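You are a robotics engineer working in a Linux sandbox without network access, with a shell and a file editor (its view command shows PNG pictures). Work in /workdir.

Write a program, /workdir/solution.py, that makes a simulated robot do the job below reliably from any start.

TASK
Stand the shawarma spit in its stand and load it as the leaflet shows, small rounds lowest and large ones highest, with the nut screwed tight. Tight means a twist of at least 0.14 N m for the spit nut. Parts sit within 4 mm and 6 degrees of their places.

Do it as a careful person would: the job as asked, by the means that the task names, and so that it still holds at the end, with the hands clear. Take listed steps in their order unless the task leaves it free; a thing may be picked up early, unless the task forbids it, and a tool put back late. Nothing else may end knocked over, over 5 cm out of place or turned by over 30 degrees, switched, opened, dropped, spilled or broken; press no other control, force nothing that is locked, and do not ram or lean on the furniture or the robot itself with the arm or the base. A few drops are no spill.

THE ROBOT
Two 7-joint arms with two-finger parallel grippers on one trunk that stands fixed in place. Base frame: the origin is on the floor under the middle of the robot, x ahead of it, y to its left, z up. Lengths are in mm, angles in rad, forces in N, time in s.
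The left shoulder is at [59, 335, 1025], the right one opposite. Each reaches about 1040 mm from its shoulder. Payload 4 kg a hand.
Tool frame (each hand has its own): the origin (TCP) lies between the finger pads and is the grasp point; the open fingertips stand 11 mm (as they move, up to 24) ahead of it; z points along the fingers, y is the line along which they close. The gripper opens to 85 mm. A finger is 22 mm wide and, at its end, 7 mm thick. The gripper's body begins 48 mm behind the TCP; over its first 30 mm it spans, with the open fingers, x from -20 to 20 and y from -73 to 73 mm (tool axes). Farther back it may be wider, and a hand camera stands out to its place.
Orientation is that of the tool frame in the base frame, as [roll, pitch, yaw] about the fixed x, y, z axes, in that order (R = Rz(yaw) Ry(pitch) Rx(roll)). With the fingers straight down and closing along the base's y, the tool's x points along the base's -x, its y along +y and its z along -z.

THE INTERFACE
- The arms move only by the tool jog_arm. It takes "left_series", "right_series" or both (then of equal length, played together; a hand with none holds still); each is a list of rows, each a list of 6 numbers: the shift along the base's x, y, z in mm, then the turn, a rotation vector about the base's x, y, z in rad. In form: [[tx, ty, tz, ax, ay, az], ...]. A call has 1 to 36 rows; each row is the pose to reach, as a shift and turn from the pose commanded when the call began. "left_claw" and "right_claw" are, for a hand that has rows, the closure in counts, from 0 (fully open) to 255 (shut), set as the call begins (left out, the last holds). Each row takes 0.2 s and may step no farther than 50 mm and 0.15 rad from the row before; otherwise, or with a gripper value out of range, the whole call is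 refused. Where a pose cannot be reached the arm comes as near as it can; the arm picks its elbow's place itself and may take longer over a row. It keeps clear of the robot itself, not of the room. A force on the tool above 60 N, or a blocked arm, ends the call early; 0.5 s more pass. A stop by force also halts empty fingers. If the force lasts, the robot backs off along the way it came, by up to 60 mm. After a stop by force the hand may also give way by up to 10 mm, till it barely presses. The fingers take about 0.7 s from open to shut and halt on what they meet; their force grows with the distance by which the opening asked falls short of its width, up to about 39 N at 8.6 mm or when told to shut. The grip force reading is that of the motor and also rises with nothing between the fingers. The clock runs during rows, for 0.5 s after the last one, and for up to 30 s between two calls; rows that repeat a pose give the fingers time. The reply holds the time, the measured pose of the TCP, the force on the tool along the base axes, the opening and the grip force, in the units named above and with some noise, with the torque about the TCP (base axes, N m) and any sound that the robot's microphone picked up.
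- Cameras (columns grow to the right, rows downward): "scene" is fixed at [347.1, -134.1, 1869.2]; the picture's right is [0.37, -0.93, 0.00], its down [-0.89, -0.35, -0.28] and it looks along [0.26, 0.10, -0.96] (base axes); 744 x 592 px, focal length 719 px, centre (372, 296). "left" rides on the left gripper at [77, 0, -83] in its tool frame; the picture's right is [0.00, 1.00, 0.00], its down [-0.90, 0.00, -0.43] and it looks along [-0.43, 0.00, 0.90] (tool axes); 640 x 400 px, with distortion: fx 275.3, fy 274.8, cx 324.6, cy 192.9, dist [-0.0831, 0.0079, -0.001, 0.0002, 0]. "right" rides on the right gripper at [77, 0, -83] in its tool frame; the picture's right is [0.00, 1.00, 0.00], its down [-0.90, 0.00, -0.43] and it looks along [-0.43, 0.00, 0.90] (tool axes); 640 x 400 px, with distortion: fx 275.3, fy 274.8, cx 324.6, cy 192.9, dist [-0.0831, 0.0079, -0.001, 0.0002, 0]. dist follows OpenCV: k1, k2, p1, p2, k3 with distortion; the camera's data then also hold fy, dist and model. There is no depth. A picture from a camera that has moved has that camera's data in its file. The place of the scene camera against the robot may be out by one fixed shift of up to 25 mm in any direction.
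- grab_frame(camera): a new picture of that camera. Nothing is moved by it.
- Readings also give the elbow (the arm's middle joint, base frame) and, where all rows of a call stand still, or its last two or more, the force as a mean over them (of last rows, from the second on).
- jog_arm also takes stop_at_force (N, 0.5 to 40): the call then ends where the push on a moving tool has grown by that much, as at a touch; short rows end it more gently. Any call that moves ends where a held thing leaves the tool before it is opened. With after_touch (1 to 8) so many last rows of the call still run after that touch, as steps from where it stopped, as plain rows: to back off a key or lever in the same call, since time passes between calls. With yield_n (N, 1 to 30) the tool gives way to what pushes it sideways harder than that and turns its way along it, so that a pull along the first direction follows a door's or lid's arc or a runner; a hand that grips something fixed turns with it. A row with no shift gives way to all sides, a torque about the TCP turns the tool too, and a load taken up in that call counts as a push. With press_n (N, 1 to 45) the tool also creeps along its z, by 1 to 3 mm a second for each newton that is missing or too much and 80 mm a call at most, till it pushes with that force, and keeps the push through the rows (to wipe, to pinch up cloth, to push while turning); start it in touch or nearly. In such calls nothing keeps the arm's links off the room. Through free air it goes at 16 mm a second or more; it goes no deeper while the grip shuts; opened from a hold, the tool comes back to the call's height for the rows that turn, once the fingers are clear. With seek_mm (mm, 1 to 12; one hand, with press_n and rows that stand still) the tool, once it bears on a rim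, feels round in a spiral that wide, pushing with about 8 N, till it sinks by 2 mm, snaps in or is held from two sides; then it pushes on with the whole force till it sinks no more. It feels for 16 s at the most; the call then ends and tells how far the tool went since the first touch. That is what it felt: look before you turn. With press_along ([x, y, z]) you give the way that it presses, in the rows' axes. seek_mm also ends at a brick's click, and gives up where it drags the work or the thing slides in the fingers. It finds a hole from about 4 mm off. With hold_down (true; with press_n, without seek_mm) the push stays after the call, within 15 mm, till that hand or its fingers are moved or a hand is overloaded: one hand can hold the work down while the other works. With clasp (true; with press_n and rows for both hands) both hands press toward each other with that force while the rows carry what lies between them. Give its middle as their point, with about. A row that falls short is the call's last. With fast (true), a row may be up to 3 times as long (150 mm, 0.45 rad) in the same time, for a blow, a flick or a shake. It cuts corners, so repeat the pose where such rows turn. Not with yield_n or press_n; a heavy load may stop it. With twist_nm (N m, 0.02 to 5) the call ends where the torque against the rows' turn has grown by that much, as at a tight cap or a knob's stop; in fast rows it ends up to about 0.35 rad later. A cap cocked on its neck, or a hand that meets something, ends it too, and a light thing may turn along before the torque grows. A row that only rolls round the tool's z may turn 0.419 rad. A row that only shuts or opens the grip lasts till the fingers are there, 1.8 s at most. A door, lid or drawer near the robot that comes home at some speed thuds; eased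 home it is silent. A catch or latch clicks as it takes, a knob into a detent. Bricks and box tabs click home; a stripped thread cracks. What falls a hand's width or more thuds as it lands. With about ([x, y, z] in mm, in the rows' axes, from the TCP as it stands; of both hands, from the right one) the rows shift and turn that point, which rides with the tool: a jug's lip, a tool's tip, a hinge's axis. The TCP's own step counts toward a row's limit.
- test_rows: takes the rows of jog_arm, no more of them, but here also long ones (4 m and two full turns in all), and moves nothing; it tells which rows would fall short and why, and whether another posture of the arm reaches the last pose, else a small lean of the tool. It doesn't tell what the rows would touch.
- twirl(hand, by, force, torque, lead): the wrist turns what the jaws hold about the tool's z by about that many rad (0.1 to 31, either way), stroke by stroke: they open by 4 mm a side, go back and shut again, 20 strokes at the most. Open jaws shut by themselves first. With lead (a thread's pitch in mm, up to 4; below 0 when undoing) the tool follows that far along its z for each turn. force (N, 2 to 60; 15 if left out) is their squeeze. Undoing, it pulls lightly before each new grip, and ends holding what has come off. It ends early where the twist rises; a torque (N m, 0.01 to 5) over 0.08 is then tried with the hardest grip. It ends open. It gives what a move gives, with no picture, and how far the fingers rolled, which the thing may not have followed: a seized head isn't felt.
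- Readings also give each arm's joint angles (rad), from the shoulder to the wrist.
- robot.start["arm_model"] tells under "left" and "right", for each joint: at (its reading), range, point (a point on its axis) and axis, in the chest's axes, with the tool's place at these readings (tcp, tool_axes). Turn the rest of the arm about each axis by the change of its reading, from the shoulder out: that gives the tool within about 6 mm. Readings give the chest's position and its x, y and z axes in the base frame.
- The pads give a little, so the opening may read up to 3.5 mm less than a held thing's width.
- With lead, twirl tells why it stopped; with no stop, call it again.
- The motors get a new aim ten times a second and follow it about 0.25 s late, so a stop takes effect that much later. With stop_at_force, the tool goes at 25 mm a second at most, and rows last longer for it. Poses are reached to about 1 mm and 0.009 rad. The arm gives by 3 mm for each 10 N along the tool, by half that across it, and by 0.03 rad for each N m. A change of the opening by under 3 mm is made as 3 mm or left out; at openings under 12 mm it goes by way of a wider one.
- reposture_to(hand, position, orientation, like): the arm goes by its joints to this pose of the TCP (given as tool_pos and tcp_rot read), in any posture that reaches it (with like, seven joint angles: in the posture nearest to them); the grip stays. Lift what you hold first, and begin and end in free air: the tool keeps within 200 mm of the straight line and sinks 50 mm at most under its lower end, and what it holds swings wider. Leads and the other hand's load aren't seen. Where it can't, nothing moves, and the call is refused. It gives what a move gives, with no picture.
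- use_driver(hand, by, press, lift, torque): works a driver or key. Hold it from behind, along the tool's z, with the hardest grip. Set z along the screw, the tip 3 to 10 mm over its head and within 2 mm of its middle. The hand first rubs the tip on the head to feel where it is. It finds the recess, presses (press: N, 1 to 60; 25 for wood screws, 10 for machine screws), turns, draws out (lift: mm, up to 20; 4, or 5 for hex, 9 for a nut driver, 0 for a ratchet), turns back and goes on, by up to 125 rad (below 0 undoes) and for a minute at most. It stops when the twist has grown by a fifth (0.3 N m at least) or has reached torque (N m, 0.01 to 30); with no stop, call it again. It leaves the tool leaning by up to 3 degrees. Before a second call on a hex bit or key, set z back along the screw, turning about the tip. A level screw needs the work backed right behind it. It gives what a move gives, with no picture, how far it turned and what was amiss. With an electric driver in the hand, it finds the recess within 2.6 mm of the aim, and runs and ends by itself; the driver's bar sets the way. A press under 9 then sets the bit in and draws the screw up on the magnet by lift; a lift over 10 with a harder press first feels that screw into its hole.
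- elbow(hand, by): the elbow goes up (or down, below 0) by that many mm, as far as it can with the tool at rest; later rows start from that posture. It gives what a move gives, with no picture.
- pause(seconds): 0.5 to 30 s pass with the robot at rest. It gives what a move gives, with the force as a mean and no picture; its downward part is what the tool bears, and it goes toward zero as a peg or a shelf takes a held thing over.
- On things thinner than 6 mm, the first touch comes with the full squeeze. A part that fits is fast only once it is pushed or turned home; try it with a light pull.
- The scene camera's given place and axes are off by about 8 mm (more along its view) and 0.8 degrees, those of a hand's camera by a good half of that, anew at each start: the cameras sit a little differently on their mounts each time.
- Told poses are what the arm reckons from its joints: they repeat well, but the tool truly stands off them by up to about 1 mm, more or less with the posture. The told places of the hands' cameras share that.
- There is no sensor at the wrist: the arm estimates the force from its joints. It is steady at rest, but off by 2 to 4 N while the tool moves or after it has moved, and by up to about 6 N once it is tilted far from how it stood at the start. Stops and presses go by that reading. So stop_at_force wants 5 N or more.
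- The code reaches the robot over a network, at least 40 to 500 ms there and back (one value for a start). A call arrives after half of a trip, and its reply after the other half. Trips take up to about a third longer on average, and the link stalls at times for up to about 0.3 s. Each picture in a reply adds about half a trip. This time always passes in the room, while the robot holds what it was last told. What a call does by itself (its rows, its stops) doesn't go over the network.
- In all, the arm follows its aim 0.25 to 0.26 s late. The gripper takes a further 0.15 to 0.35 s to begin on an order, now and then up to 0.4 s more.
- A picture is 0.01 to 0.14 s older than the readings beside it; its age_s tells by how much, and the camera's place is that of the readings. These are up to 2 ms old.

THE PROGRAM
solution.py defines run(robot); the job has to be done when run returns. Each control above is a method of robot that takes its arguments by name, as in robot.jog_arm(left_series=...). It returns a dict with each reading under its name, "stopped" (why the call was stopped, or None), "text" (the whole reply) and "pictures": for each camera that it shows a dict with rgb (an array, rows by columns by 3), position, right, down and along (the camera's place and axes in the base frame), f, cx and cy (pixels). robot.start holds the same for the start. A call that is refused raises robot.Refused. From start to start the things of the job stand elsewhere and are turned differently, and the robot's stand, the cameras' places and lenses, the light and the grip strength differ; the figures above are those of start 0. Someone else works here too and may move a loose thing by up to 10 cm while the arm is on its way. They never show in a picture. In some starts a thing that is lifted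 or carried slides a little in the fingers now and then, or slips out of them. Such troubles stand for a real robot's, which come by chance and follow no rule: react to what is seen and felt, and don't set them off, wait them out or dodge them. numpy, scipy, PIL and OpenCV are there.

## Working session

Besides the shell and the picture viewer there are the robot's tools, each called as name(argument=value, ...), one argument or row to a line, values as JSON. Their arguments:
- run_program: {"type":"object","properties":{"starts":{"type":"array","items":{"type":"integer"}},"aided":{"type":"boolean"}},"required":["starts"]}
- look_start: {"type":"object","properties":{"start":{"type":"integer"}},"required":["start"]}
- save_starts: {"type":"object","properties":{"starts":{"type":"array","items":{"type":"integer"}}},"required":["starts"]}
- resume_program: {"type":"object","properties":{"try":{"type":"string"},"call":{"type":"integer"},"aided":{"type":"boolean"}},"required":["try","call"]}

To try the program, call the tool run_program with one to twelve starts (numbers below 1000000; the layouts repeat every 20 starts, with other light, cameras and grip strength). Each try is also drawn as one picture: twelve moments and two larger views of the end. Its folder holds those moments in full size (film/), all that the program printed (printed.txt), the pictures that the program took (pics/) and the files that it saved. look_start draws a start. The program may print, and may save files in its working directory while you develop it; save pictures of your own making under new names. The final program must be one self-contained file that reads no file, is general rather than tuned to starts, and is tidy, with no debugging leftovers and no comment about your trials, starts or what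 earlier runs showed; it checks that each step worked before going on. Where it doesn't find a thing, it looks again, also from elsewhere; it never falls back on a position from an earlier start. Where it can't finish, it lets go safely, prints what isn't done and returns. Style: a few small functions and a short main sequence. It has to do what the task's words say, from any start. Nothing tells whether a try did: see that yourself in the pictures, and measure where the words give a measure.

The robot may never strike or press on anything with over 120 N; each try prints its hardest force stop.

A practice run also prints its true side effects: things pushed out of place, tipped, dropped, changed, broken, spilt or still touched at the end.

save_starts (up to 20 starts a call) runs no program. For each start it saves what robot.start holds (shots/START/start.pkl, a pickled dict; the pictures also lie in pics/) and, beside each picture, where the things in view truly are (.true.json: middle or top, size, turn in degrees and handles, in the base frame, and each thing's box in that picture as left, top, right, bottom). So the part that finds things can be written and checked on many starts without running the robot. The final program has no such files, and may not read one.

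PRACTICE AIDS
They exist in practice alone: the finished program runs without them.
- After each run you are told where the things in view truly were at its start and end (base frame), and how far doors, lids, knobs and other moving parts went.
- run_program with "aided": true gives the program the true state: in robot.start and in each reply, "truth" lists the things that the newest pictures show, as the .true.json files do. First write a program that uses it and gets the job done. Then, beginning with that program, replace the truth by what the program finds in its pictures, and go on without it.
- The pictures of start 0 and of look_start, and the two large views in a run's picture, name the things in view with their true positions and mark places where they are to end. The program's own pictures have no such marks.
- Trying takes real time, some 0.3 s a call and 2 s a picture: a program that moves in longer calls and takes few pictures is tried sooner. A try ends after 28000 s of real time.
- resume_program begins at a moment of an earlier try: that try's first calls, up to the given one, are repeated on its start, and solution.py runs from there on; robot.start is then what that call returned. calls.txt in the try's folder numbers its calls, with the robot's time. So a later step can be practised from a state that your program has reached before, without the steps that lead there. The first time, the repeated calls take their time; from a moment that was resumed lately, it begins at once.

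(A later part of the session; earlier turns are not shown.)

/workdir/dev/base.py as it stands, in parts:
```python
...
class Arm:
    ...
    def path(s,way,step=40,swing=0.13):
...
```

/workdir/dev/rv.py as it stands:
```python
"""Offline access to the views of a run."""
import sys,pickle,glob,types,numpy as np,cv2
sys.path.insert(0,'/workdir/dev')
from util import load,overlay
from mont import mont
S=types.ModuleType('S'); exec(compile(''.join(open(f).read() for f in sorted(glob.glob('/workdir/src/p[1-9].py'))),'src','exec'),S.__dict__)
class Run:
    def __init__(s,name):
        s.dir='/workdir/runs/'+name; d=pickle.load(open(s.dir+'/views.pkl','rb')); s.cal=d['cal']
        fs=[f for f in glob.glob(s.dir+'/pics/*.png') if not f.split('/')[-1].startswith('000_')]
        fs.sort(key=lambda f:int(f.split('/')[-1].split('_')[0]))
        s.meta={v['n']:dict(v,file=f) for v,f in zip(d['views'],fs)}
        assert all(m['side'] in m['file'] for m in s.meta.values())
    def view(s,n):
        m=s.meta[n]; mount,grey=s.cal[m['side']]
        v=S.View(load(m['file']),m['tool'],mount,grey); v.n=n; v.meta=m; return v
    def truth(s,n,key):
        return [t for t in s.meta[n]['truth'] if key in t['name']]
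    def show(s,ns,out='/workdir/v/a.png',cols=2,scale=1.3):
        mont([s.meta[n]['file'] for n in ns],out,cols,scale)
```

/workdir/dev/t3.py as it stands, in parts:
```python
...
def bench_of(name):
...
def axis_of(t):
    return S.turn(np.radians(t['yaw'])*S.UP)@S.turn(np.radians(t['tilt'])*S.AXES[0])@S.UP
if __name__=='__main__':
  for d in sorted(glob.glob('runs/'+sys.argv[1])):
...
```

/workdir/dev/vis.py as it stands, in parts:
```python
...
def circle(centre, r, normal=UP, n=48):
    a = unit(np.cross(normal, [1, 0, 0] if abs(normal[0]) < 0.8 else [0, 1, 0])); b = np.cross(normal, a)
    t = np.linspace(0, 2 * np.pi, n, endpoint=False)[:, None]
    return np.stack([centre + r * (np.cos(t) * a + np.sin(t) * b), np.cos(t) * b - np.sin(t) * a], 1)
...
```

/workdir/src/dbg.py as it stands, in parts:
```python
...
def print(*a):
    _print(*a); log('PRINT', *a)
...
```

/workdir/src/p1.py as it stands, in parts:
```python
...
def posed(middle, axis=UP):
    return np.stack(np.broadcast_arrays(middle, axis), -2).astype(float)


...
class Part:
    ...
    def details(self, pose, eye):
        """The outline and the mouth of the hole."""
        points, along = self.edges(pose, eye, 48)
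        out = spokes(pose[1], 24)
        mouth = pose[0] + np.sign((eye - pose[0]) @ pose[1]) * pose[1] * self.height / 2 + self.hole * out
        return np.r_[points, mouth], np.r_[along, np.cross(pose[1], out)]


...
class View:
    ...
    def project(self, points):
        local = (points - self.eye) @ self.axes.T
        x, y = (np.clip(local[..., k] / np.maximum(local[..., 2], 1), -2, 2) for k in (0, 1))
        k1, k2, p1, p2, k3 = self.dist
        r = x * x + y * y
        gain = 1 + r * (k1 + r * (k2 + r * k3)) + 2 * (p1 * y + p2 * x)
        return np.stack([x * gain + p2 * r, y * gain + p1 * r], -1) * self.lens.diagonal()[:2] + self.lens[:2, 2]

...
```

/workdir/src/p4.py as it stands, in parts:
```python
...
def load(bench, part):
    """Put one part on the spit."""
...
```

run_program(
  starts=[2,9,11,12,13,14,15,16],
  aided=true,
)

```text
start 2: the program ran to its end; ended at 381 s after 175 calls; force stops 0; side effects: none; picture: runs/029_start2/film.png
truly, at the start (base frame, mm): shawarma spit middle [625.0, 170.0, 877.0], turned -90.0 degrees; foot plate middle [760.0, -194.0, 787.0], turned 90.0 degrees; small chicken round middle [760.0, 286.0, 789.0], turned 90.0 degrees; small chicken round middle [760.0, -286.0, 789.0], turned 90.0 degrees; fat round middle [760.0, 194.0, 794.0], turned 90.0 degrees; medium chicken round middle [760.0, 240.0, 799.0], turned 180.0 degrees; medium chicken round middle [760.0, -148.0, 799.0], turned 180.0 degrees; medium chicken round middle [760.0, -378.0, 799.0], turned 180.0 degrees; fat round middle [760.0, -332.0, 794.0], turned 90.0 degrees; large chicken round middle [760.0, 332.0, 809.0], turned 90.0 degrees; large chicken round middle [760.0, 148.0, 809.0], turned 90.0 degrees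; large chicken round middle [760.0, -240.0, 809.0], turned 90.0 degrees; onion half middle [519.0, -137.0, 750.0], turned -59.0 degrees; cored tomato middle [617.0, -241.0, 757.0], turned -98.0 degrees; top collar middle [518.0, -336.0, 746.0], turned -79.0 degrees; spit nut middle [554.0, 189.0, 747.0], turned -99.0 degrees
truly, at the end (base frame, mm): shawarma spit middle [690.0, 0.0, 877.0], turned -90.0 degrees; foot plate middle [751.0, -190.0, 777.0], turned 82.0 degrees; small chicken round middle [761.0, 296.0, 787.0], turned 107.0 degrees; small chicken round middle [760.0, -287.0, 792.0], turned 151.0 degrees; fat round middle [779.0, 163.0, 795.0], turned 165.0 degrees; medium chicken round middle [760.0, 240.0, 799.0], turned 180.0 degrees; medium chicken round middle [760.0, -149.0, 799.0], turned 180.0 degrees; medium chicken round middle [760.0, -378.0, 799.0], turned 180.0 degrees; fat round middle [760.0, -335.0, 794.0], turned 90.0 degrees; large chicken round middle [761.0, 331.0, 809.0], turned -1.0 degrees; large chicken round middle [760.0, 143.0, 809.0], turned 90.0 degrees; large chicken round middle [761.0, -235.0, 809.0], turned -90.0 degrees; onion half middle [519.0, -137.0, 750.0], turned -59.0 degrees; cored tomato middle [617.0, -241.0, 757.0], turned -98.0 degrees; top collar middle [518.0, -336.0, 746.0], turned -79.0 degrees; spit nut middle [554.0, 189.0, 747.0], turned -99.0 degrees

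start 9: the program ran to its end; ended at 345 s after 177 calls; force stops 0; side effects: none; picture: runs/029_start9/film.png
truly, at the start (base frame, mm): shawarma spit middle [625.0, 170.0, 877.0], turned -90.0 degrees; foot plate middle [760.0, -194.0, 787.0], turned 90.0 degrees; small chicken round middle [760.0, 286.0, 789.0], turned 90.0 degrees; small chicken round middle [760.0, -286.0, 789.0], turned 90.0 degrees; fat round middle [760.0, 194.0, 794.0], turned 90.0 degrees; medium chicken round middle [760.0, 240.0, 799.0], turned 180.0 degrees; medium chicken round middle [760.0, -148.0, 799.0], turned 180.0 degrees; medium chicken round middle [760.0, -378.0, 799.0], turned 180.0 degrees; fat round middle [760.0, -332.0, 794.0], turned 90.0 degrees; large chicken round middle [760.0, 332.0, 809.0], turned 90.0 degrees; large chicken round middle [760.0, 148.0, 809.0], turned 90.0 degrees; large chicken round middle [760.0, -240.0, 809.0], turned 90.0 degrees; onion half middle [584.0, -99.0, 750.0], turned -64.0 degrees; cored tomato middle [639.0, -241.0, 757.0], turned -109.0 degrees; top collar middle [630.0, -352.0, 746.0], turned -121.0 degrees; spit nut middle [556.0, 190.0, 747.0], turned -105.0 degrees
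truly, at the end (base frame, mm): shawarma spit middle [690.0, 0.0, 877.0], turned -90.0 degrees; foot plate middle [760.0, -194.0, 787.0], turned 90.0 degrees; small chicken round middle [760.0, 289.0, 789.0], turned -90.0 degrees; small chicken round middle [819.0, -59.0, 747.0], turned -42.0 degrees; fat round middle [760.0, 197.0, 794.0], turned -90.0 degrees; medium chicken round middle [746.0, 245.0, 797.0], turned -124.0 degrees; medium chicken round middle [829.0, -46.0, 761.0], turned -126.0 degrees; medium chicken round middle [760.0, -378.0, 799.0], turned 180.0 degrees; fat round middle [760.0, -332.0, 794.0], turned 90.0 degrees; large chicken round middle [760.0, 332.0, 809.0], turned 90.0 degrees; large chicken round middle [774.0, 149.0, 809.0], turned 0.0 degrees; large chicken round middle [760.0, -240.0, 809.0], turned 89.0 degrees; onion half middle [584.0, -99.0, 750.0], turned -64.0 degrees; cored tomato middle [639.0, -241.0, 757.0], turned -109.0 degrees; top collar middle [630.0, -352.0, 746.0], turned -121.0 degrees; spit nut middle [556.0, 190.0, 747.0], turned -105.0 degrees

start 11: the program ran to its end; ended at 371 s after 176 calls; force stops 0; side effects: none; picture: runs/029_start11/film.png
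truly, at the start (base frame, mm): shawarma spit middle [625.0, 170.0, 877.0], turned -90.0 degrees; foot plate middle [760.0, -194.0, 787.0], turned 90.0 degrees; small chicken round middle [760.0, 286.0, 789.0], turned 90.0 degrees; small chicken round middle [760.0, -286.0, 789.0], turned 90.0 degrees; fat round middle [760.0, 194.0, 794.0], turned 90.0 degrees; medium chicken round middle [760.0, 240.0, 799.0], turned 180.0 degrees; medium chicken round middle [760.0, -148.0, 799.0], turned 180.0 degrees; medium chicken round middle [760.0, -378.0, 799.0], turned 180.0 degrees; fat round middle [760.0, -332.0, 794.0], turned 90.0 degrees; large chicken round middle [760.0, 332.0, 809.0], turned 90.0 degrees; large chicken round middle [760.0, 148.0, 809.0], turned 90.0 degrees; large chicken round middle [760.0, -240.0, 809.0], turned 90.0 degrees; onion half middle [508.0, -50.0, 750.0], turned -83.0 degrees; cored tomato middle [540.0, -136.0, 757.0], turned -94.0 degrees; top collar middle [559.0, -275.0, 746.0], turned -109.0 degrees; spit nut middle [535.0, 287.0, 747.0], turned -91.0 degrees
truly, at the end (base frame, mm): shawarma spit middle [690.0, 0.0, 877.0], turned -90.0 degrees; foot plate middle [760.0, -194.0, 787.0], turned 90.0 degrees; small chicken round middle [773.0, 305.0, 801.0], turned -128.0 degrees; small chicken round middle [760.0, -283.0, 789.0], turned -90.0 degrees; fat round middle [760.0, 194.0, 794.0], turned 90.0 degrees; medium chicken round middle [760.0, 240.0, 799.0], turned 180.0 degrees; medium chicken round middle [783.0, -69.0, 760.0], turned -103.0 degrees; medium chicken round middle [760.0, -378.0, 799.0], turned 180.0 degrees; fat round middle [753.0, -327.0, 793.0], turned -97.0 degrees; large chicken round middle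 [764.0, 337.0, 809.0], turned -90.0 degrees; large chicken round middle [555.0, 227.0, 756.0], turned 58.0 degrees; large chicken round middle [760.0, -240.0, 809.0], turned 90.0 degrees; onion half middle [508.0, -50.0, 750.0], turned -83.0 degrees; cored tomato middle [540.0, -136.0, 757.0], turned -94.0 degrees; top collar middle [559.0, -275.0, 746.0], turned -109.0 degrees; spit nut middle [534.0, 287.0, 749.0], turned -91.0 degrees

start 12: the program ran to its end; ended at 330 s after 175 calls; force stops 0; side effects: none; picture: runs/029_start12/film.png
truly, at the start (base frame, mm): shawarma spit middle [625.0, 170.0, 877.0], turned -90.0 degrees; foot plate middle [760.0, -194.0, 787.0], turned 90.0 degrees; small chicken round middle [760.0, 286.0, 789.0], turned 90.0 degrees; small chicken round middle [760.0, -286.0, 789.0], turned 90.0 degrees; fat round middle [760.0, 194.0, 794.0], turned 90.0 degrees; medium chicken round middle [760.0, 240.0, 799.0], turned 180.0 degrees; medium chicken round middle [760.0, -148.0, 799.0], turned 180.0 degrees; medium chicken round middle [760.0, -378.0, 799.0], turned 180.0 degrees; fat round middle [760.0, -332.0, 794.0], turned 90.0 degrees; large chicken round middle [760.0, 332.0, 809.0], turned 90.0 degrees; large chicken round middle [760.0, 148.0, 809.0], turned 90.0 degrees; large chicken round middle [760.0, -240.0, 809.0], turned 90.0 degrees; onion half middle [625.0, -141.0, 750.0], turned -63.0 degrees; cored tomato middle [513.0, -129.0, 757.0], turned -101.0 degrees; top collar middle [538.0, -360.0, 746.0], turned -128.0 degrees; spit nut middle [488.0, 250.0, 747.0], turned -94.0 degrees
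truly, at the end (base frame, mm): shawarma spit middle [690.0, 0.0, 877.0], turned -90.0 degrees; foot plate middle [760.0, -194.0, 787.0], turned 90.0 degrees; small chicken round middle [760.0, 286.0, 789.0], turned 90.0 degrees; small chicken round middle [760.0, -286.0, 789.0], turned 90.0 degrees; fat round middle [573.0, 153.0, 764.0], turned -85.0 degrees; medium chicken round middle [760.0, 239.0, 799.0], turned 180.0 degrees; medium chicken round middle [760.0, -148.0, 799.0], turned 180.0 degrees; medium chicken round middle [748.0, -444.0, 750.0], turned -117.0 degrees; fat round middle [751.0, -340.0, 791.0], turned -86.0 degrees; large chicken round middle [760.0, 332.0, 809.0], turned 90.0 degrees; large chicken round middle [802.0, 23.0, 761.0], turned 131.0 degrees; large chicken round middle [760.0, -240.0, 809.0], turned 90.0 degrees; onion half middle [625.0, -141.0, 750.0], turned -63.0 degrees; cored tomato middle [513.0, -129.0, 757.0], turned -101.0 degrees; top collar middle [538.0, -360.0, 746.0], turned -128.0 degrees; spit nut middle [488.0, 250.0, 747.0], turned -94.0 degrees

start 13: the program ran to its end; ended at 343 s after 175 calls; force stops 0; side effects: none; picture: runs/029_start13/film.png
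truly, at the start (base frame, mm): shawarma spit middle [625.0, 170.0, 877.0], turned -90.0 degrees; foot plate middle [760.0, -194.0, 787.0], turned 90.0 degrees; small chicken round middle [760.0, 286.0, 789.0], turned 90.0 degrees; small chicken round middle [760.0, -286.0, 789.0], turned 90.0 degrees; fat round middle [760.0, 194.0, 794.0], turned 90.0 degrees; medium chicken round middle [760.0, 240.0, 799.0], turned 180.0 degrees; medium chicken round middle [760.0, -148.0, 799.0], turned 180.0 degrees; medium chicken round middle [760.0, -378.0, 799.0], turned 180.0 degrees; fat round middle [760.0, -332.0, 794.0], turned 90.0 degrees; large chicken round middle [760.0, 332.0, 809.0], turned 90.0 degrees; large chicken round middle [760.0, 148.0, 809.0], turned 90.0 degrees; large chicken round middle [760.0, -240.0, 809.0], turned 90.0 degrees; onion half middle [568.0, -37.0, 750.0], turned -103.0 degrees; cored tomato middle [547.0, -147.0, 757.0], turned -112.0 degrees; top collar middle [638.0, -240.0, 746.0], turned -98.0 degrees; spit nut middle [506.0, 241.0, 747.0], turned -55.0 degrees
truly, at the end (base frame, mm): shawarma spit middle [690.0, 0.0, 877.0], turned -90.0 degrees; foot plate middle [737.0, -195.0, 788.0], turned -180.0 degrees; small chicken round middle [763.0, 287.0, 789.0], turned -90.0 degrees; small chicken round middle [760.0, -283.0, 789.0], turned -90.0 degrees; fat round middle [760.0, 194.0, 794.0], turned 90.0 degrees; medium chicken round middle [762.0, 236.0, 799.0], turned 90.0 degrees; medium chicken round middle [760.0, -148.0, 799.0], turned 180.0 degrees; medium chicken round middle [760.0, -378.0, 799.0], turned 180.0 degrees; fat round middle [755.0, -327.0, 793.0], turned -100.0 degrees; large chicken round middle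 [627.0, 281.0, 747.0], turned 107.0 degrees; large chicken round middle [802.0, 52.0, 759.0], turned 87.0 degrees; large chicken round middle [761.0, -240.0, 809.0], turned -89.0 degrees; onion half middle [568.0, -37.0, 750.0], turned -103.0 degrees; cored tomato middle [547.0, -147.0, 757.0], turned -112.0 degrees; top collar middle [638.0, -240.0, 746.0], turned -98.0 degrees; spit nut middle [506.0, 241.0, 747.0], turned -55.0 degrees

start 14: the program ran to its end; ended at 321 s after 175 calls; force stops 0; side effects: none; picture: runs/029_start14/film.png
truly, at the start (base frame, mm): shawarma spit middle [625.0, 170.0, 877.0], turned -90.0 degrees; foot plate middle [760.0, -194.0, 787.0], turned 90.0 degrees; small chicken round middle [760.0, 286.0, 789.0], turned 90.0 degrees; small chicken round middle [760.0, -286.0, 789.0], turned 90.0 degrees; fat round middle [760.0, 194.0, 794.0], turned 90.0 degrees; medium chicken round middle [760.0, 240.0, 799.0], turned -180.0 degrees; medium chicken round middle [760.0, -148.0, 799.0], turned -180.0 degrees; medium chicken round middle [760.0, -378.0, 799.0], turned -180.0 degrees; fat round middle [760.0, -332.0, 794.0], turned 90.0 degrees; large chicken round middle [760.0, 332.0, 809.0], turned 90.0 degrees; large chicken round middle [760.0, 148.0, 809.0], turned 90.0 degrees; large chicken round middle [760.0, -240.0, 809.0], turned 90.0 degrees; onion half middle [566.0, -52.0, 750.0], turned -90.0 degrees; cored tomato middle [503.0, -218.0, 757.0], turned -105.0 degrees; top collar middle [641.0, -207.0, 746.0], turned -83.0 degrees; spit nut middle [549.0, 228.0, 747.0], turned -54.0 degrees
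truly, at the end (base frame, mm): shawarma spit middle [690.0, 0.0, 877.0], turned -90.0 degrees; foot plate middle [731.0, -215.0, 802.0], turned 74.0 degrees; small chicken round middle [752.0, 267.0, 802.0], turned 105.0 degrees; small chicken round middle [760.0, -286.0, 789.0], turned 90.0 degrees; fat round middle [653.0, 296.0, 747.0], turned 24.0 degrees; medium chicken round middle [760.0, 236.0, 799.0], turned 90.0 degrees; medium chicken round middle [775.0, -148.0, 799.0], turned 180.0 degrees; medium chicken round middle [760.0, -378.0, 799.0], turned -180.0 degrees; fat round middle [760.0, -332.0, 794.0], turned 90.0 degrees; large chicken round middle [761.0, 336.0, 809.0], turned -90.0 degrees; large chicken round middle [760.0, 148.0, 809.0], turned 90.0 degrees; large chicken round middle [760.0, -245.0, 809.0], turned 90.0 degrees; onion half middle [566.0, -52.0, 750.0], turned -90.0 degrees; cored tomato middle [503.0, -218.0, 757.0], turned -105.0 degrees; top collar middle [641.0, -207.0, 746.0], turned -83.0 degrees; spit nut middle [549.0, 228.0, 747.0], turned -54.0 degrees

start 15: the program ran to its end; ended at 345 s after 177 calls; force stops 0; side effects: none; picture: runs/029_start15/film.png
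truly, at the start (base frame, mm): shawarma spit middle [625.0, 170.0, 877.0], turned -90.0 degrees; foot plate middle [760.0, -194.0, 787.0], turned 90.0 degrees; small chicken round middle [760.0, 286.0, 789.0], turned 90.0 degrees; small chicken round middle [760.0, -286.0, 789.0], turned 90.0 degrees; fat round middle [760.0, 194.0, 794.0], turned 90.0 degrees; medium chicken round middle [760.0, 240.0, 799.0], turned 180.0 degrees; medium chicken round middle [760.0, -148.0, 799.0], turned 180.0 degrees; medium chicken round middle [760.0, -378.0, 799.0], turned 180.0 degrees; fat round middle [760.0, -332.0, 794.0], turned 90.0 degrees; large chicken round middle [760.0, 332.0, 809.0], turned 90.0 degrees; large chicken round middle [760.0, 148.0, 809.0], turned 90.0 degrees; large chicken round middle [760.0, -240.0, 809.0], turned 90.0 degrees; onion half middle [613.0, -159.0, 750.0], turned -53.0 degrees; cored tomato middle [487.0, -117.0, 757.0], turned -90.0 degrees; top collar middle [527.0, -244.0, 746.0], turned -88.0 degrees; spit nut middle [508.0, 262.0, 747.0], turned -79.0 degrees
truly, at the end (base frame, mm): shawarma spit middle [690.0, 0.0, 877.0], turned -90.0 degrees; foot plate middle [759.0, -197.0, 787.0], turned 90.0 degrees; small chicken round middle [760.0, 286.0, 789.0], turned 90.0 degrees; small chicken round middle [760.0, -283.0, 789.0], turned -90.0 degrees; fat round middle [760.0, 197.0, 794.0], turned -90.0 degrees; medium chicken round middle [744.0, 239.0, 800.0], turned 0.0 degrees; medium chicken round middle [883.0, -200.0, 747.0], turned -139.0 degrees; medium chicken round middle [760.0, -378.0, 799.0], turned 180.0 degrees; fat round middle [756.0, -310.0, 806.0], turned -108.0 degrees; large chicken round middle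 [760.0, 332.0, 809.0], turned 90.0 degrees; large chicken round middle [736.0, 132.0, 774.0], turned -109.0 degrees; large chicken round middle [759.0, -245.0, 809.0], turned 90.0 degrees; onion half middle [613.0, -159.0, 750.0], turned -53.0 degrees; cored tomato middle [487.0, -117.0, 757.0], turned -90.0 degrees; top collar middle [527.0, -244.0, 746.0], turned -88.0 degrees; spit nut middle [508.0, 262.0, 747.0], turned -79.0 degrees

start 16: the program ran to its end; ended at 342 s after 175 calls; force stops 0; side effects: none; picture: runs/029_start16/film.png
truly, at the start (base frame, mm): shawarma spit middle [625.0, 170.0, 877.0], turned -90.0 degrees; foot plate middle [760.0, -194.0, 787.0], turned 90.0 degrees; small chicken round middle [760.0, 286.0, 789.0], turned 90.0 degrees; small chicken round middle [760.0, -286.0, 789.0], turned 90.0 degrees; fat round middle [760.0, 194.0, 794.0], turned 90.0 degrees; medium chicken round middle [760.0, 240.0, 799.0], turned 180.0 degrees; medium chicken round middle [760.0, -148.0, 799.0], turned 180.0 degrees; medium chicken round middle [760.0, -378.0, 799.0], turned 180.0 degrees; fat round middle [760.0, -332.0, 794.0], turned 90.0 degrees; large chicken round middle [760.0, 332.0, 809.0], turned 90.0 degrees; large chicken round middle [760.0, 148.0, 809.0], turned 90.0 degrees; large chicken round middle [760.0, -240.0, 809.0], turned 90.0 degrees; onion half middle [639.0, -182.0, 750.0], turned -89.0 degrees; cored tomato middle [538.0, -260.0, 757.0], turned -60.0 degrees; top collar middle [570.0, -354.0, 746.0], turned -89.0 degrees; spit nut middle [544.0, 183.0, 747.0], turned -52.0 degrees
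truly, at the end (base frame, mm): shawarma spit middle [690.0, 0.0, 877.0], turned -90.0 degrees; foot plate middle [766.0, -195.0, 787.0], turned -90.0 degrees; small chicken round middle [759.0, 309.0, 811.0], turned -128.0 degrees; small chicken round middle [761.0, -287.0, 789.0], turned -90.0 degrees; fat round middle [677.0, 209.0, 759.0], turned -126.0 degrees; medium chicken round middle [762.0, 240.0, 799.0], turned 179.0 degrees; medium chicken round middle [760.0, -148.0, 799.0], turned 180.0 degrees; medium chicken round middle [760.0, -382.0, 799.0], turned 90.0 degrees; fat round middle [676.0, -320.0, 757.0], turned -23.0 degrees; large chicken round middle [762.0, 337.0, 809.0], turned -90.0 degrees; large chicken round middle [760.0, 148.0, 809.0], turned 92.0 degrees; large chicken round middle [761.0, -240.0, 809.0], turned 91.0 degrees; onion half middle [639.0, -182.0, 750.0], turned -89.0 degrees; cored tomato middle [538.0, -260.0, 757.0], turned -60.0 degrees; top collar middle [570.0, -354.0, 746.0], turned -89.0 degrees; spit nut middle [544.0, 183.0, 747.0], turned -52.0 degrees
```

```bash
cd /workdir; for d in runs/029_*; do echo $d; grep -E "^(DROP|ALL|PRINT)" $d/log.txt | cut -c1-420; done
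```

```text
runs/029_start11
DROP large round [760. 148. 808.] 71 [0. 3. 0.]
DROP fat round [ 761. -333.  793.] 96 [0. 4. 0.]
ALL [('small chicken round', [760.0, -283.0, 789.0], 84, -90.0), ('fat round', [753.0, -327.0, 793.0], 40, -97.0), ('large chicken round', [555.0, 227.0, 756.0], 9, 58.0)]
DROP small round [759. 286. 788.] 162 [11. -8.  0.]
DROP medium round [ 761. -148.  798.] 130 [-9. 16.  0.]
ALL [('small chicken round', [773.0, 305.0, 801.0], 58, -128.0), ('small chicken round', [760.0, -283.0, 789.0], 84, -90.0), ('medium chicken round', [783.0, -69.0, 760.0], 15, -103.0), ('fat round', [753.0, -327.0, 793.0], 40, -97.0), ('large chicken round', [764.0, 337.0, 809.0], 84, -90.0), ('large chicken round', [555.0, 227.0, 756.0], 9, 58.0)]
runs/029_start12
DROP fat round [757. 195. 793.] 133 [ 2. 25.  0.]
DROP fat round [ 760. -332.  793.] 151 [14. -8.  0.]
ALL [('fat round', [573.0, 153.0, 764.0], 157, -85.0), ('fat round', [751.0, -340.0, 791.0], 63, -85.0)]
DROP large round [759. 149. 808.] 139 [ 4. -8.  0.]
DROP medium round [ 761. -377.  798.] 120 [  3. -10.   0.]
ALL [('fat round', [573.0, 153.0, 764.0], 157, -85.0), ('medium chicken round', [748.0, -444.0, 750.0], 4, -117.0), ('fat round', [751.0, -340.0, 791.0], 63, -86.0), ('large chicken round', [802.0, 23.0, 761.0], 166, 131.0)]
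runs/029_start13
DROP large round [761. 332. 808.] 156 [-7. -3.  0.]
DROP fat round [ 758. -333.  793.] 79 [ 0. -3.  0.]
ALL [('small chicken round', [760.0, -283.0, 789.0], 84, -90.0), ('medium chicken round', [762.0, 236.0, 799.0], 96, 90.0), ('fat round', [755.0, -327.0, 793.0], 40, -100.0), ('large chicken round', [627.0, 281.0, 747.0], 180, 107.0)]
DROP large round [760. 148. 808.] 98 [ 0. -3.  0.]
DROP foot plate [ 758. -195.  786.] 162 [-13.   7.   0.]
ALL [('foot plate', [737.0, -195.0, 788.0], 90, -180.0), ('small chicken round', [760.0, -283.0, 789.0], 84, -90.0), ('medium chicken round', [762.0, 236.0, 799.0], 96, 90.0), ('fat round', [755.0, -327.0, 793.0], 40, -100.0), ('large chicken round', [627.0, 281.0, 747.0], 180, 107.0), ('large chicken round', [802.0, 52.0, 759.0], 168, 87.0)]
runs/029_start14
DROP fat round [759. 194. 793.] 89 [ 0. -3.  0.]
DROP medium round [ 759. -149.  798.] 154 [-6. 10.  0.]
ALL [('fat round', [653.0, 296.0, 747.0], 0, 24.0), ('medium chicken round', [760.0, 244.0, 799.0], 84, -90.0), ('medium chicken round', [775.0, -148.0, 799.0], 90, 180.0), ('large chicken round', [761.0, 336.0, 809.0], 85, -90.0)]
DROP small round [760. 286. 788.] 106 [0. 2. 0.]
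DROP foot plate [ 759. -195.  787.] 117 [-9. 14.  0.]
ALL [('foot plate', [731.0, -215.0, 802.0], 123, 74.0), ('small chicken round', [752.0, 267.0, 802.0], 121, 105.0), ('fat round', [653.0, 296.0, 747.0], 0, 24.0), ('medium chicken round', [760.0, 236.0, 799.0], 96, 90.0), ('medium chicken round', [775.0, -148.0, 799.0], 90, 180.0), ('large chicken round', [761.0, 336.0, 809.0], 85, -90.0), ('large chicken round', [760.0, -245.0, 809.0], 96, 90.0)]
runs/029_start15
DROP medium round [761. 240. 798.] 77 [0. 5. 0.]
DROP medium round [ 760. -148.  798.] 153 [-22.  -1.   0.]
ALL [('foot plate', [759.0, -197.0, 787.0], 95, 90.0), ('medium chicken round', [744.0, 239.0, 800.0], 90, 0.0), ('medium chicken round', [883.0, -200.0, 747.0], 180, -139.0), ('large chicken round', [759.0, -245.0, 809.0], 96, 90.0)]
DROP large round [761. 148. 808.] 151 [12. -5.  0.]
DROP fat round [ 758. -332.  793.] 95 [0. 1. 0.]
ALL [('foot plate', [759.0, -197.0, 787.0], 95, 90.0), ('small chicken round', [760.0, -283.0, 789.0], 84, -90.0), ('fat round', [760.0, 197.0, 794.0], 84, -90.0), ('medium chicken round', [744.0, 239.0, 800.0], 90, 0.0), ('medium chicken round', [883.0, -200.0, 747.0], 180, -139.0), ('fat round', [756.0, -310.0, 806.0], 58, -108.0), ('large chicken round', [736.0, 132.0, 774.0], 28, -109.0), ('large chicken round', 
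runs/029_start16
DROP small round [758. 286. 788.] 179 [ -1. -17.   0.]
DROP foot plate [ 758. -195.  787.] 78 [0. 2. 0.]
ALL [('small chicken round', [759.0, 309.0, 811.0], 66, -128.0), ('large chicken round', [762.0, 337.0, 809.0], 84, -90.0)]
DROP fat round [758. 193. 793.] 184 [-17.  25.   0.]
DROP fat round [ 760. -334.  793.] 169 [12. 10.  0.]
ALL [('small chicken round', [759.0, 309.0, 811.0], 66, -128.0), ('fat round', [677.0, 209.0, 759.0], 8, -126.0), ('medium chicken round', [760.0, -382.0, 799.0], 95, 90.0), ('fat round', [676.0, -320.0, 757.0], 13, -23.0), ('large chicken round', [762.0, 337.0, 809.0], 84, -90.0)]
runs/029_start2
DROP small round [760. 287. 789.] 131 [ 8. 12.  0.]
DROP foot plate [ 758. -193.  787.] 82 [0. 5. 0.]
ALL [('foot plate', [751.0, -190.0, 777.0], 135, 82.0), ('small chicken round', [761.0, 296.0, 787.0], 117, 107.0)]
DROP fat round [760. 195. 794.] 89 [0. 1. 0.]
DROP small round [ 757. -285.  789.] 146 [-11.  -6.   0.]
ALL [('foot plate', [751.0, -190.0, 777.0], 135, 82.0), ('small chicken round', [761.0, 296.0, 787.0], 117, 107.0), ('small chicken round', [760.0, -287.0, 792.0], 156, 151.0), ('fat round', [779.0, 163.0, 795.0], 100, 165.0), ('fat round', [760.0, -335.0, 794.0], 96, 90.0), ('large chicken round', [760.0, 143.0, 809.0], 96, 90.0), ('large chicken round', [761.0, -235.0, 809.0], 84, -90.0)]
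runs/029_start9
DROP large round [758. 148. 808.] 146 [12.  8.  0.]
DROP small round [ 759. -287.  788.] 160 [-5.  8.  0.]
ALL [('small chicken round', [818.0, -60.0, 747.0], 0, -41.0), ('fat round', [760.0, 197.0, 794.0], 85, -90.0), ('large chicken round', [774.0, 149.0, 809.0], 90, 0.0)]
DROP medium round [758. 239. 798.] 151 [-14. -13.   0.]
DROP medium round [ 760. -148.  798.] 133 [-1. 13.  0.]
ALL [('small chicken round', [760.0, 289.0, 789.0], 85, -90.0), ('small chicken round', [819.0, -59.0, 747.0], 0, -42.0), ('fat round', [760.0, 197.0, 794.0], 85, -90.0), ('medium chicken round', [746.0, 245.0, 797.0], 46, -124.0), ('medium chicken round', [829.0, -46.0, 761.0], 0, -126.0), ('large chicken round', [774.0, 149.0, 809.0], 90, 0.0)]
```

```bash
cd /workdir && for d in 5 7 8; do grep -E "lies|depth|lifted|mid \(|given|pinch" runs/013_start$d/log.txt | cut -c1-200; done
```

```text
medium lies ([556.0, 378.0, 747.0], 0, -138.0)
   depth 3.9463167634385172 ([556.0, 378.0, 747.0], 0, -138.0)
pinch l 49.8 [577.2 407.1 767.6] e [ 0.1 -0.2  0.6] F [-0.1, -1.6, 2.3] M [0.02, -0.07, 0.24] w 46.5 8.1
   lifted 4 8 ([559.0, 380.0, 777.0], 0, -138.0)
   mid ([589.0, -1.0, 999.0], 0, -138.0)
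   given ([591.0, -2.0, 986.0], 27, -141.0) [550.2 -38.7 998.7]
large lies ([447.0, 200.0, 755.0], 8, -140.0)
   depth -0.8522409704658003 ([447.0, 199.0, 755.0], 7, -140.0)
pinch l 108.7 [472.3 230.4 772.1] e [-0.7  0.1  2.7] F [0.8, -0.8, 6.7] M [-0.43, 0.21, -0.11] w 57.1 15.0
   lifted 4 8 ([446.0, 199.0, 755.0], 7, -140.0)
large lies ([446.0, 199.0, 755.0], 7, -140.0)
   depth -0.452240970465823 ([446.0, 199.0, 755.0], 7, -140.0)
pinch l 121.0 [471.  229.  771.9] e [-0.7 -0.6  2.9] F [-0.2, -0.8, 7.1] M [-0.35, 0.21, -0.1] w 57.1 17.3
   lifted 3 8 ([437.0, 195.0, 748.0], 1, -140.0)
large lies ([437.0, 195.0, 747.0], 0, -140.0)
   depth 4.026366118811893 ([437.0, 195.0, 747.0], 0, -140.0)
pinch l 132.0 [460.8 224.7 770.6] e [-0.3  0.   0.6] F [1.1, 0.0, 0.7] M [-0.22, 0.29, 0.02] w 55.7 6.3
   lifted 4 0 ([439.0, 196.0, 775.0], 1, -140.0)
   mid ([591.0, 2.0, 1000.0], 1, -140.0)
   given ([594.0, 0.0, 984.0], 28, -144.0) [546.1 -43.3 999.7]
small lies ([598.0, 389.0, 747.0], 0, -141.0)
   depth 4.237163845661257 ([598.0, 389.0, 747.0], 0, -141.0)
pinch l 53.6 [614.7 416.  769.3] e [-0.1  0.1  0.2] F [-1.0, 2.2, -0.6] M [-0.44, 0.06, -0.22] w 36.4 9.7
   lifted 4 8 ([601.0, 391.0, 777.0], 0, -141.0)
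   mid ([589.0, 0.0, 998.0], 4, -139.0)
   given ([615.0, 25.0, 767.0], 180, 162.0) [558.4 -31.3 998.1]
fat lies ([765.0, 191.0, 794.0], 96, 90.0)
   depth -59.0604781195226 ([765.0, 191.0, 794.0], 95, 90.0)
pinch l 120.9 [794.8 226.3 834.5] e [0. 0. 0.] F [-0.1, 1.5, 1.7] M [-0.05, 0.15, -0.17] w 39.5 0.1
   lifted 4 8 ([765.0, 191.0, 794.0], 95, 90.0)
   mid ([765.0, 191.0, 794.0], 95, 90.0)
foot lies ([669.0, -469.0, 782.0], 90, 165.0)
   depth -73.18941677795203 ([670.0, -469.0, 782.0], 90, 165.0)
pinch r 50.4 [ 693.1 -496.   841.6] e [ 0.5 -0.1  2.9] F [2.1, 2.0, 6.4] M [-0.17, -0.17, -0.27] w 32.0 0.5
   lifted 4 8 ([613.0, -454.0, 782.0], 90, 165.0)
   mid ([590.0, -448.0, 782.0], 90, 165.0)
large lies ([439.0, -369.0, 747.0], 180, 135.0)
   depth 3.7477590295342225 ([439.0, -369.0, 747.0], 180, 135.0)
pinch r 91.3 [ 464.  -399.5  765.6] e [-0.7  0.8  1.1] F [-1.2, 3.3, 7.2] M [-0.35, -0.24, -0.4] w 55.9 3.7
   lifted 4 8 ([442.0, -372.0, 774.0], 180, 134.0)
   mid ([590.0, 1.0, 1001.0], 180, 134.0)
   given ([760.0, 148.0, 809.0], 90, 90.0) [ 544.1   46.8 1000.5]
```

```bash
cd /workdir && cat > dev/fallen_data.py <<'E'
import sys,re,time; sys.path.insert(0,'dev')
from t3 import *
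def cases(pats):
    out=[]
    for d in sorted(sum([glob.glob('runs/'+p) for p in pats],[])):
        b=bench_of(d.split('/')[-1]); R=b.R
        ns=[n for n,m in R.meta.items() if m.get('where','').startswith('survey')]; seen=[]
        for k in range(14,len(ns)-13,14):
            g=ns[k:k+14]; T=[]
            for n in g[::-1]:
                for t in R.meta[n]['truth']:
                    if not any(u['name']==t['name'] and np.linalg.norm(np.subtract(u['centre'],t['centre']))<20 for u in T): T.append(t)
            for t in T:
                c=t['centre']
                if ('round' in t['name'] or 'plate' in t['name']) and abs(t['tilt']-90)>9 and np.hypot(c[0]-690,c[1])>20 and c[2]>700 and not any(np.linalg.norm(np.subtract(s,c))<4 for s in seen):
                    seen.append(c); out.append(dict(run=d.split('/')[-1],ns=[n for p in zip(g[:7],g[7:]) for n in p],t=t,all=T,table=b.table,racks=b.racks,socket=b.socket,holder=b.holder))
    return out
def sheet(C,out):
    ims=[]
    for i,c in C:
        R=Run(c['run']); ctr=np.array(c['t']['centre']); v=R.view(c['ns'][0 if ctr[1]>0 else 1]); im=cv2.resize(v.rgb,None,fx=2,fy=2,interpolation=cv2.INTER_CUBIC)
        part=[p for p in S.ROUNDS if p.name.split()[0] in c['t']['name']][0]
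        for p in v.project(part.details(S.posed(ctr,axis_of(c['t'])),v.eye)[0]): cv2.circle(im,tuple((2*p+.5).astype(int)),1,(0,255,0),-1)
        x,y=(2*v.project(ctr)).astype(int); im=cv2.copyMakeBorder(im,200,200,200,200,0)[y+50:y+350,x+30:x+370].copy()
        cv2.putText(im,f"{i} {part.name[:5]} {c['t']['tilt']}",(4,18),0,0.6,(255,255,0),2); ims.append(im)
    while len(ims)%5: ims.append(0*ims[0])
    cv2.imwrite(out,np.vstack([np.hstack(ims[i:i+5]) for i in range(0,len(ims),5)])[...,::-1])
if __name__=='__main__':
    C=cases(sys.argv[2:]); pickle.dump(C,open(sys.argv[1],'wb'))
    for i,c in enumerate(C): print(i,c['run'],c['ns'][0],c['t']['name'],c['t']['centre'],c['t']['tilt'],c['t']['yaw'])
    sheet(list(enumerate(C))[:15],'v/a.png'); sheet(list(enumerate(C))[15:30],'v/b.png')
E
python3 dev/fallen_data.py dev/fallen2.pkl '029*'; python3 - <<'E'
import pickle
print(pickle.load(open('/workdir/dev/fallen2.pkl','rb'))[0]['t'])
E
```

```text
0 029_start11 84 fat round [753.0, -327.0, 793.0] 40 -97.0
1 029_start11 84 large chicken round [555.0, 227.0, 756.0] 9 58.0
2 029_start11 144 small chicken round [773.0, 305.0, 801.0] 58 -128.0
3 029_start11 144 medium chicken round [783.0, -69.0, 760.0] 15 -103.0
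4 029_start12 84 fat round [573.0, 153.0, 764.0] 157 -85.0
5 029_start12 84 fat round [751.0, -340.0, 791.0] 63 -85.0
6 029_start12 143 medium chicken round [748.0, -444.0, 750.0] 4 -117.0
7 029_start12 143 large chicken round [802.0, 23.0, 761.0] 166 131.0
8 029_start13 84 fat round [755.0, -327.0, 793.0] 40 -100.0
9 029_start13 84 large chicken round [627.0, 281.0, 747.0] 180 107.0
10 029_start13 143 large chicken round [802.0, 52.0, 759.0] 168 87.0
11 029_start14 84 fat round [653.0, 296.0, 747.0] 0 24.0
12 029_start14 143 foot plate [731.0, -215.0, 802.0] 123 74.0
13 029_start14 143 small chicken round [752.0, 267.0, 802.0] 121 105.0
14 029_start15 85 medium chicken round [883.0, -200.0, 747.0] 180 -139.0
15 029_start15 145 fat round [756.0, -310.0, 806.0] 58 -108.0
16 029_start15 145 large chicken round [736.0, 132.0, 774.0] 28 -109.0
17 029_start16 84 small chicken round [759.0, 309.0, 811.0] 66 -128.0
18 029_start16 143 fat round [677.0, 209.0, 759.0] 8 -126.0
19 029_start16 143 fat round [676.0, -320.0, 757.0] 13 -23.0
20 029_start2 84 foot plate [751.0, -190.0, 777.0] 135 82.0
21 029_start2 84 small chicken round [761.0, 296.0, 787.0] 117 107.0
22 029_start2 143 small chicken round [760.0, -287.0, 792.0] 156 151.0
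23 029_start2 143 fat round [779.0, 163.0, 795.0] 100 165.0
24 029_start9 84 small chicken round [818.0, -60.0, 747.0] 0 -41.0
25 029_start9 145 medium chicken round [746.0, 245.0, 797.0] 46 -124.0
26 029_start9 145 medium chicken round [829.0, -46.0, 761.0] 0 -126.0
{'name': 'fat round', 'centre': [753.0, -327.0, 793.0], 'size': [96.0, 96.0, 14.0], 'yaw': -97.0, 'tilt': 40, 'foot_top_z': [753.0, 832.0]}
```

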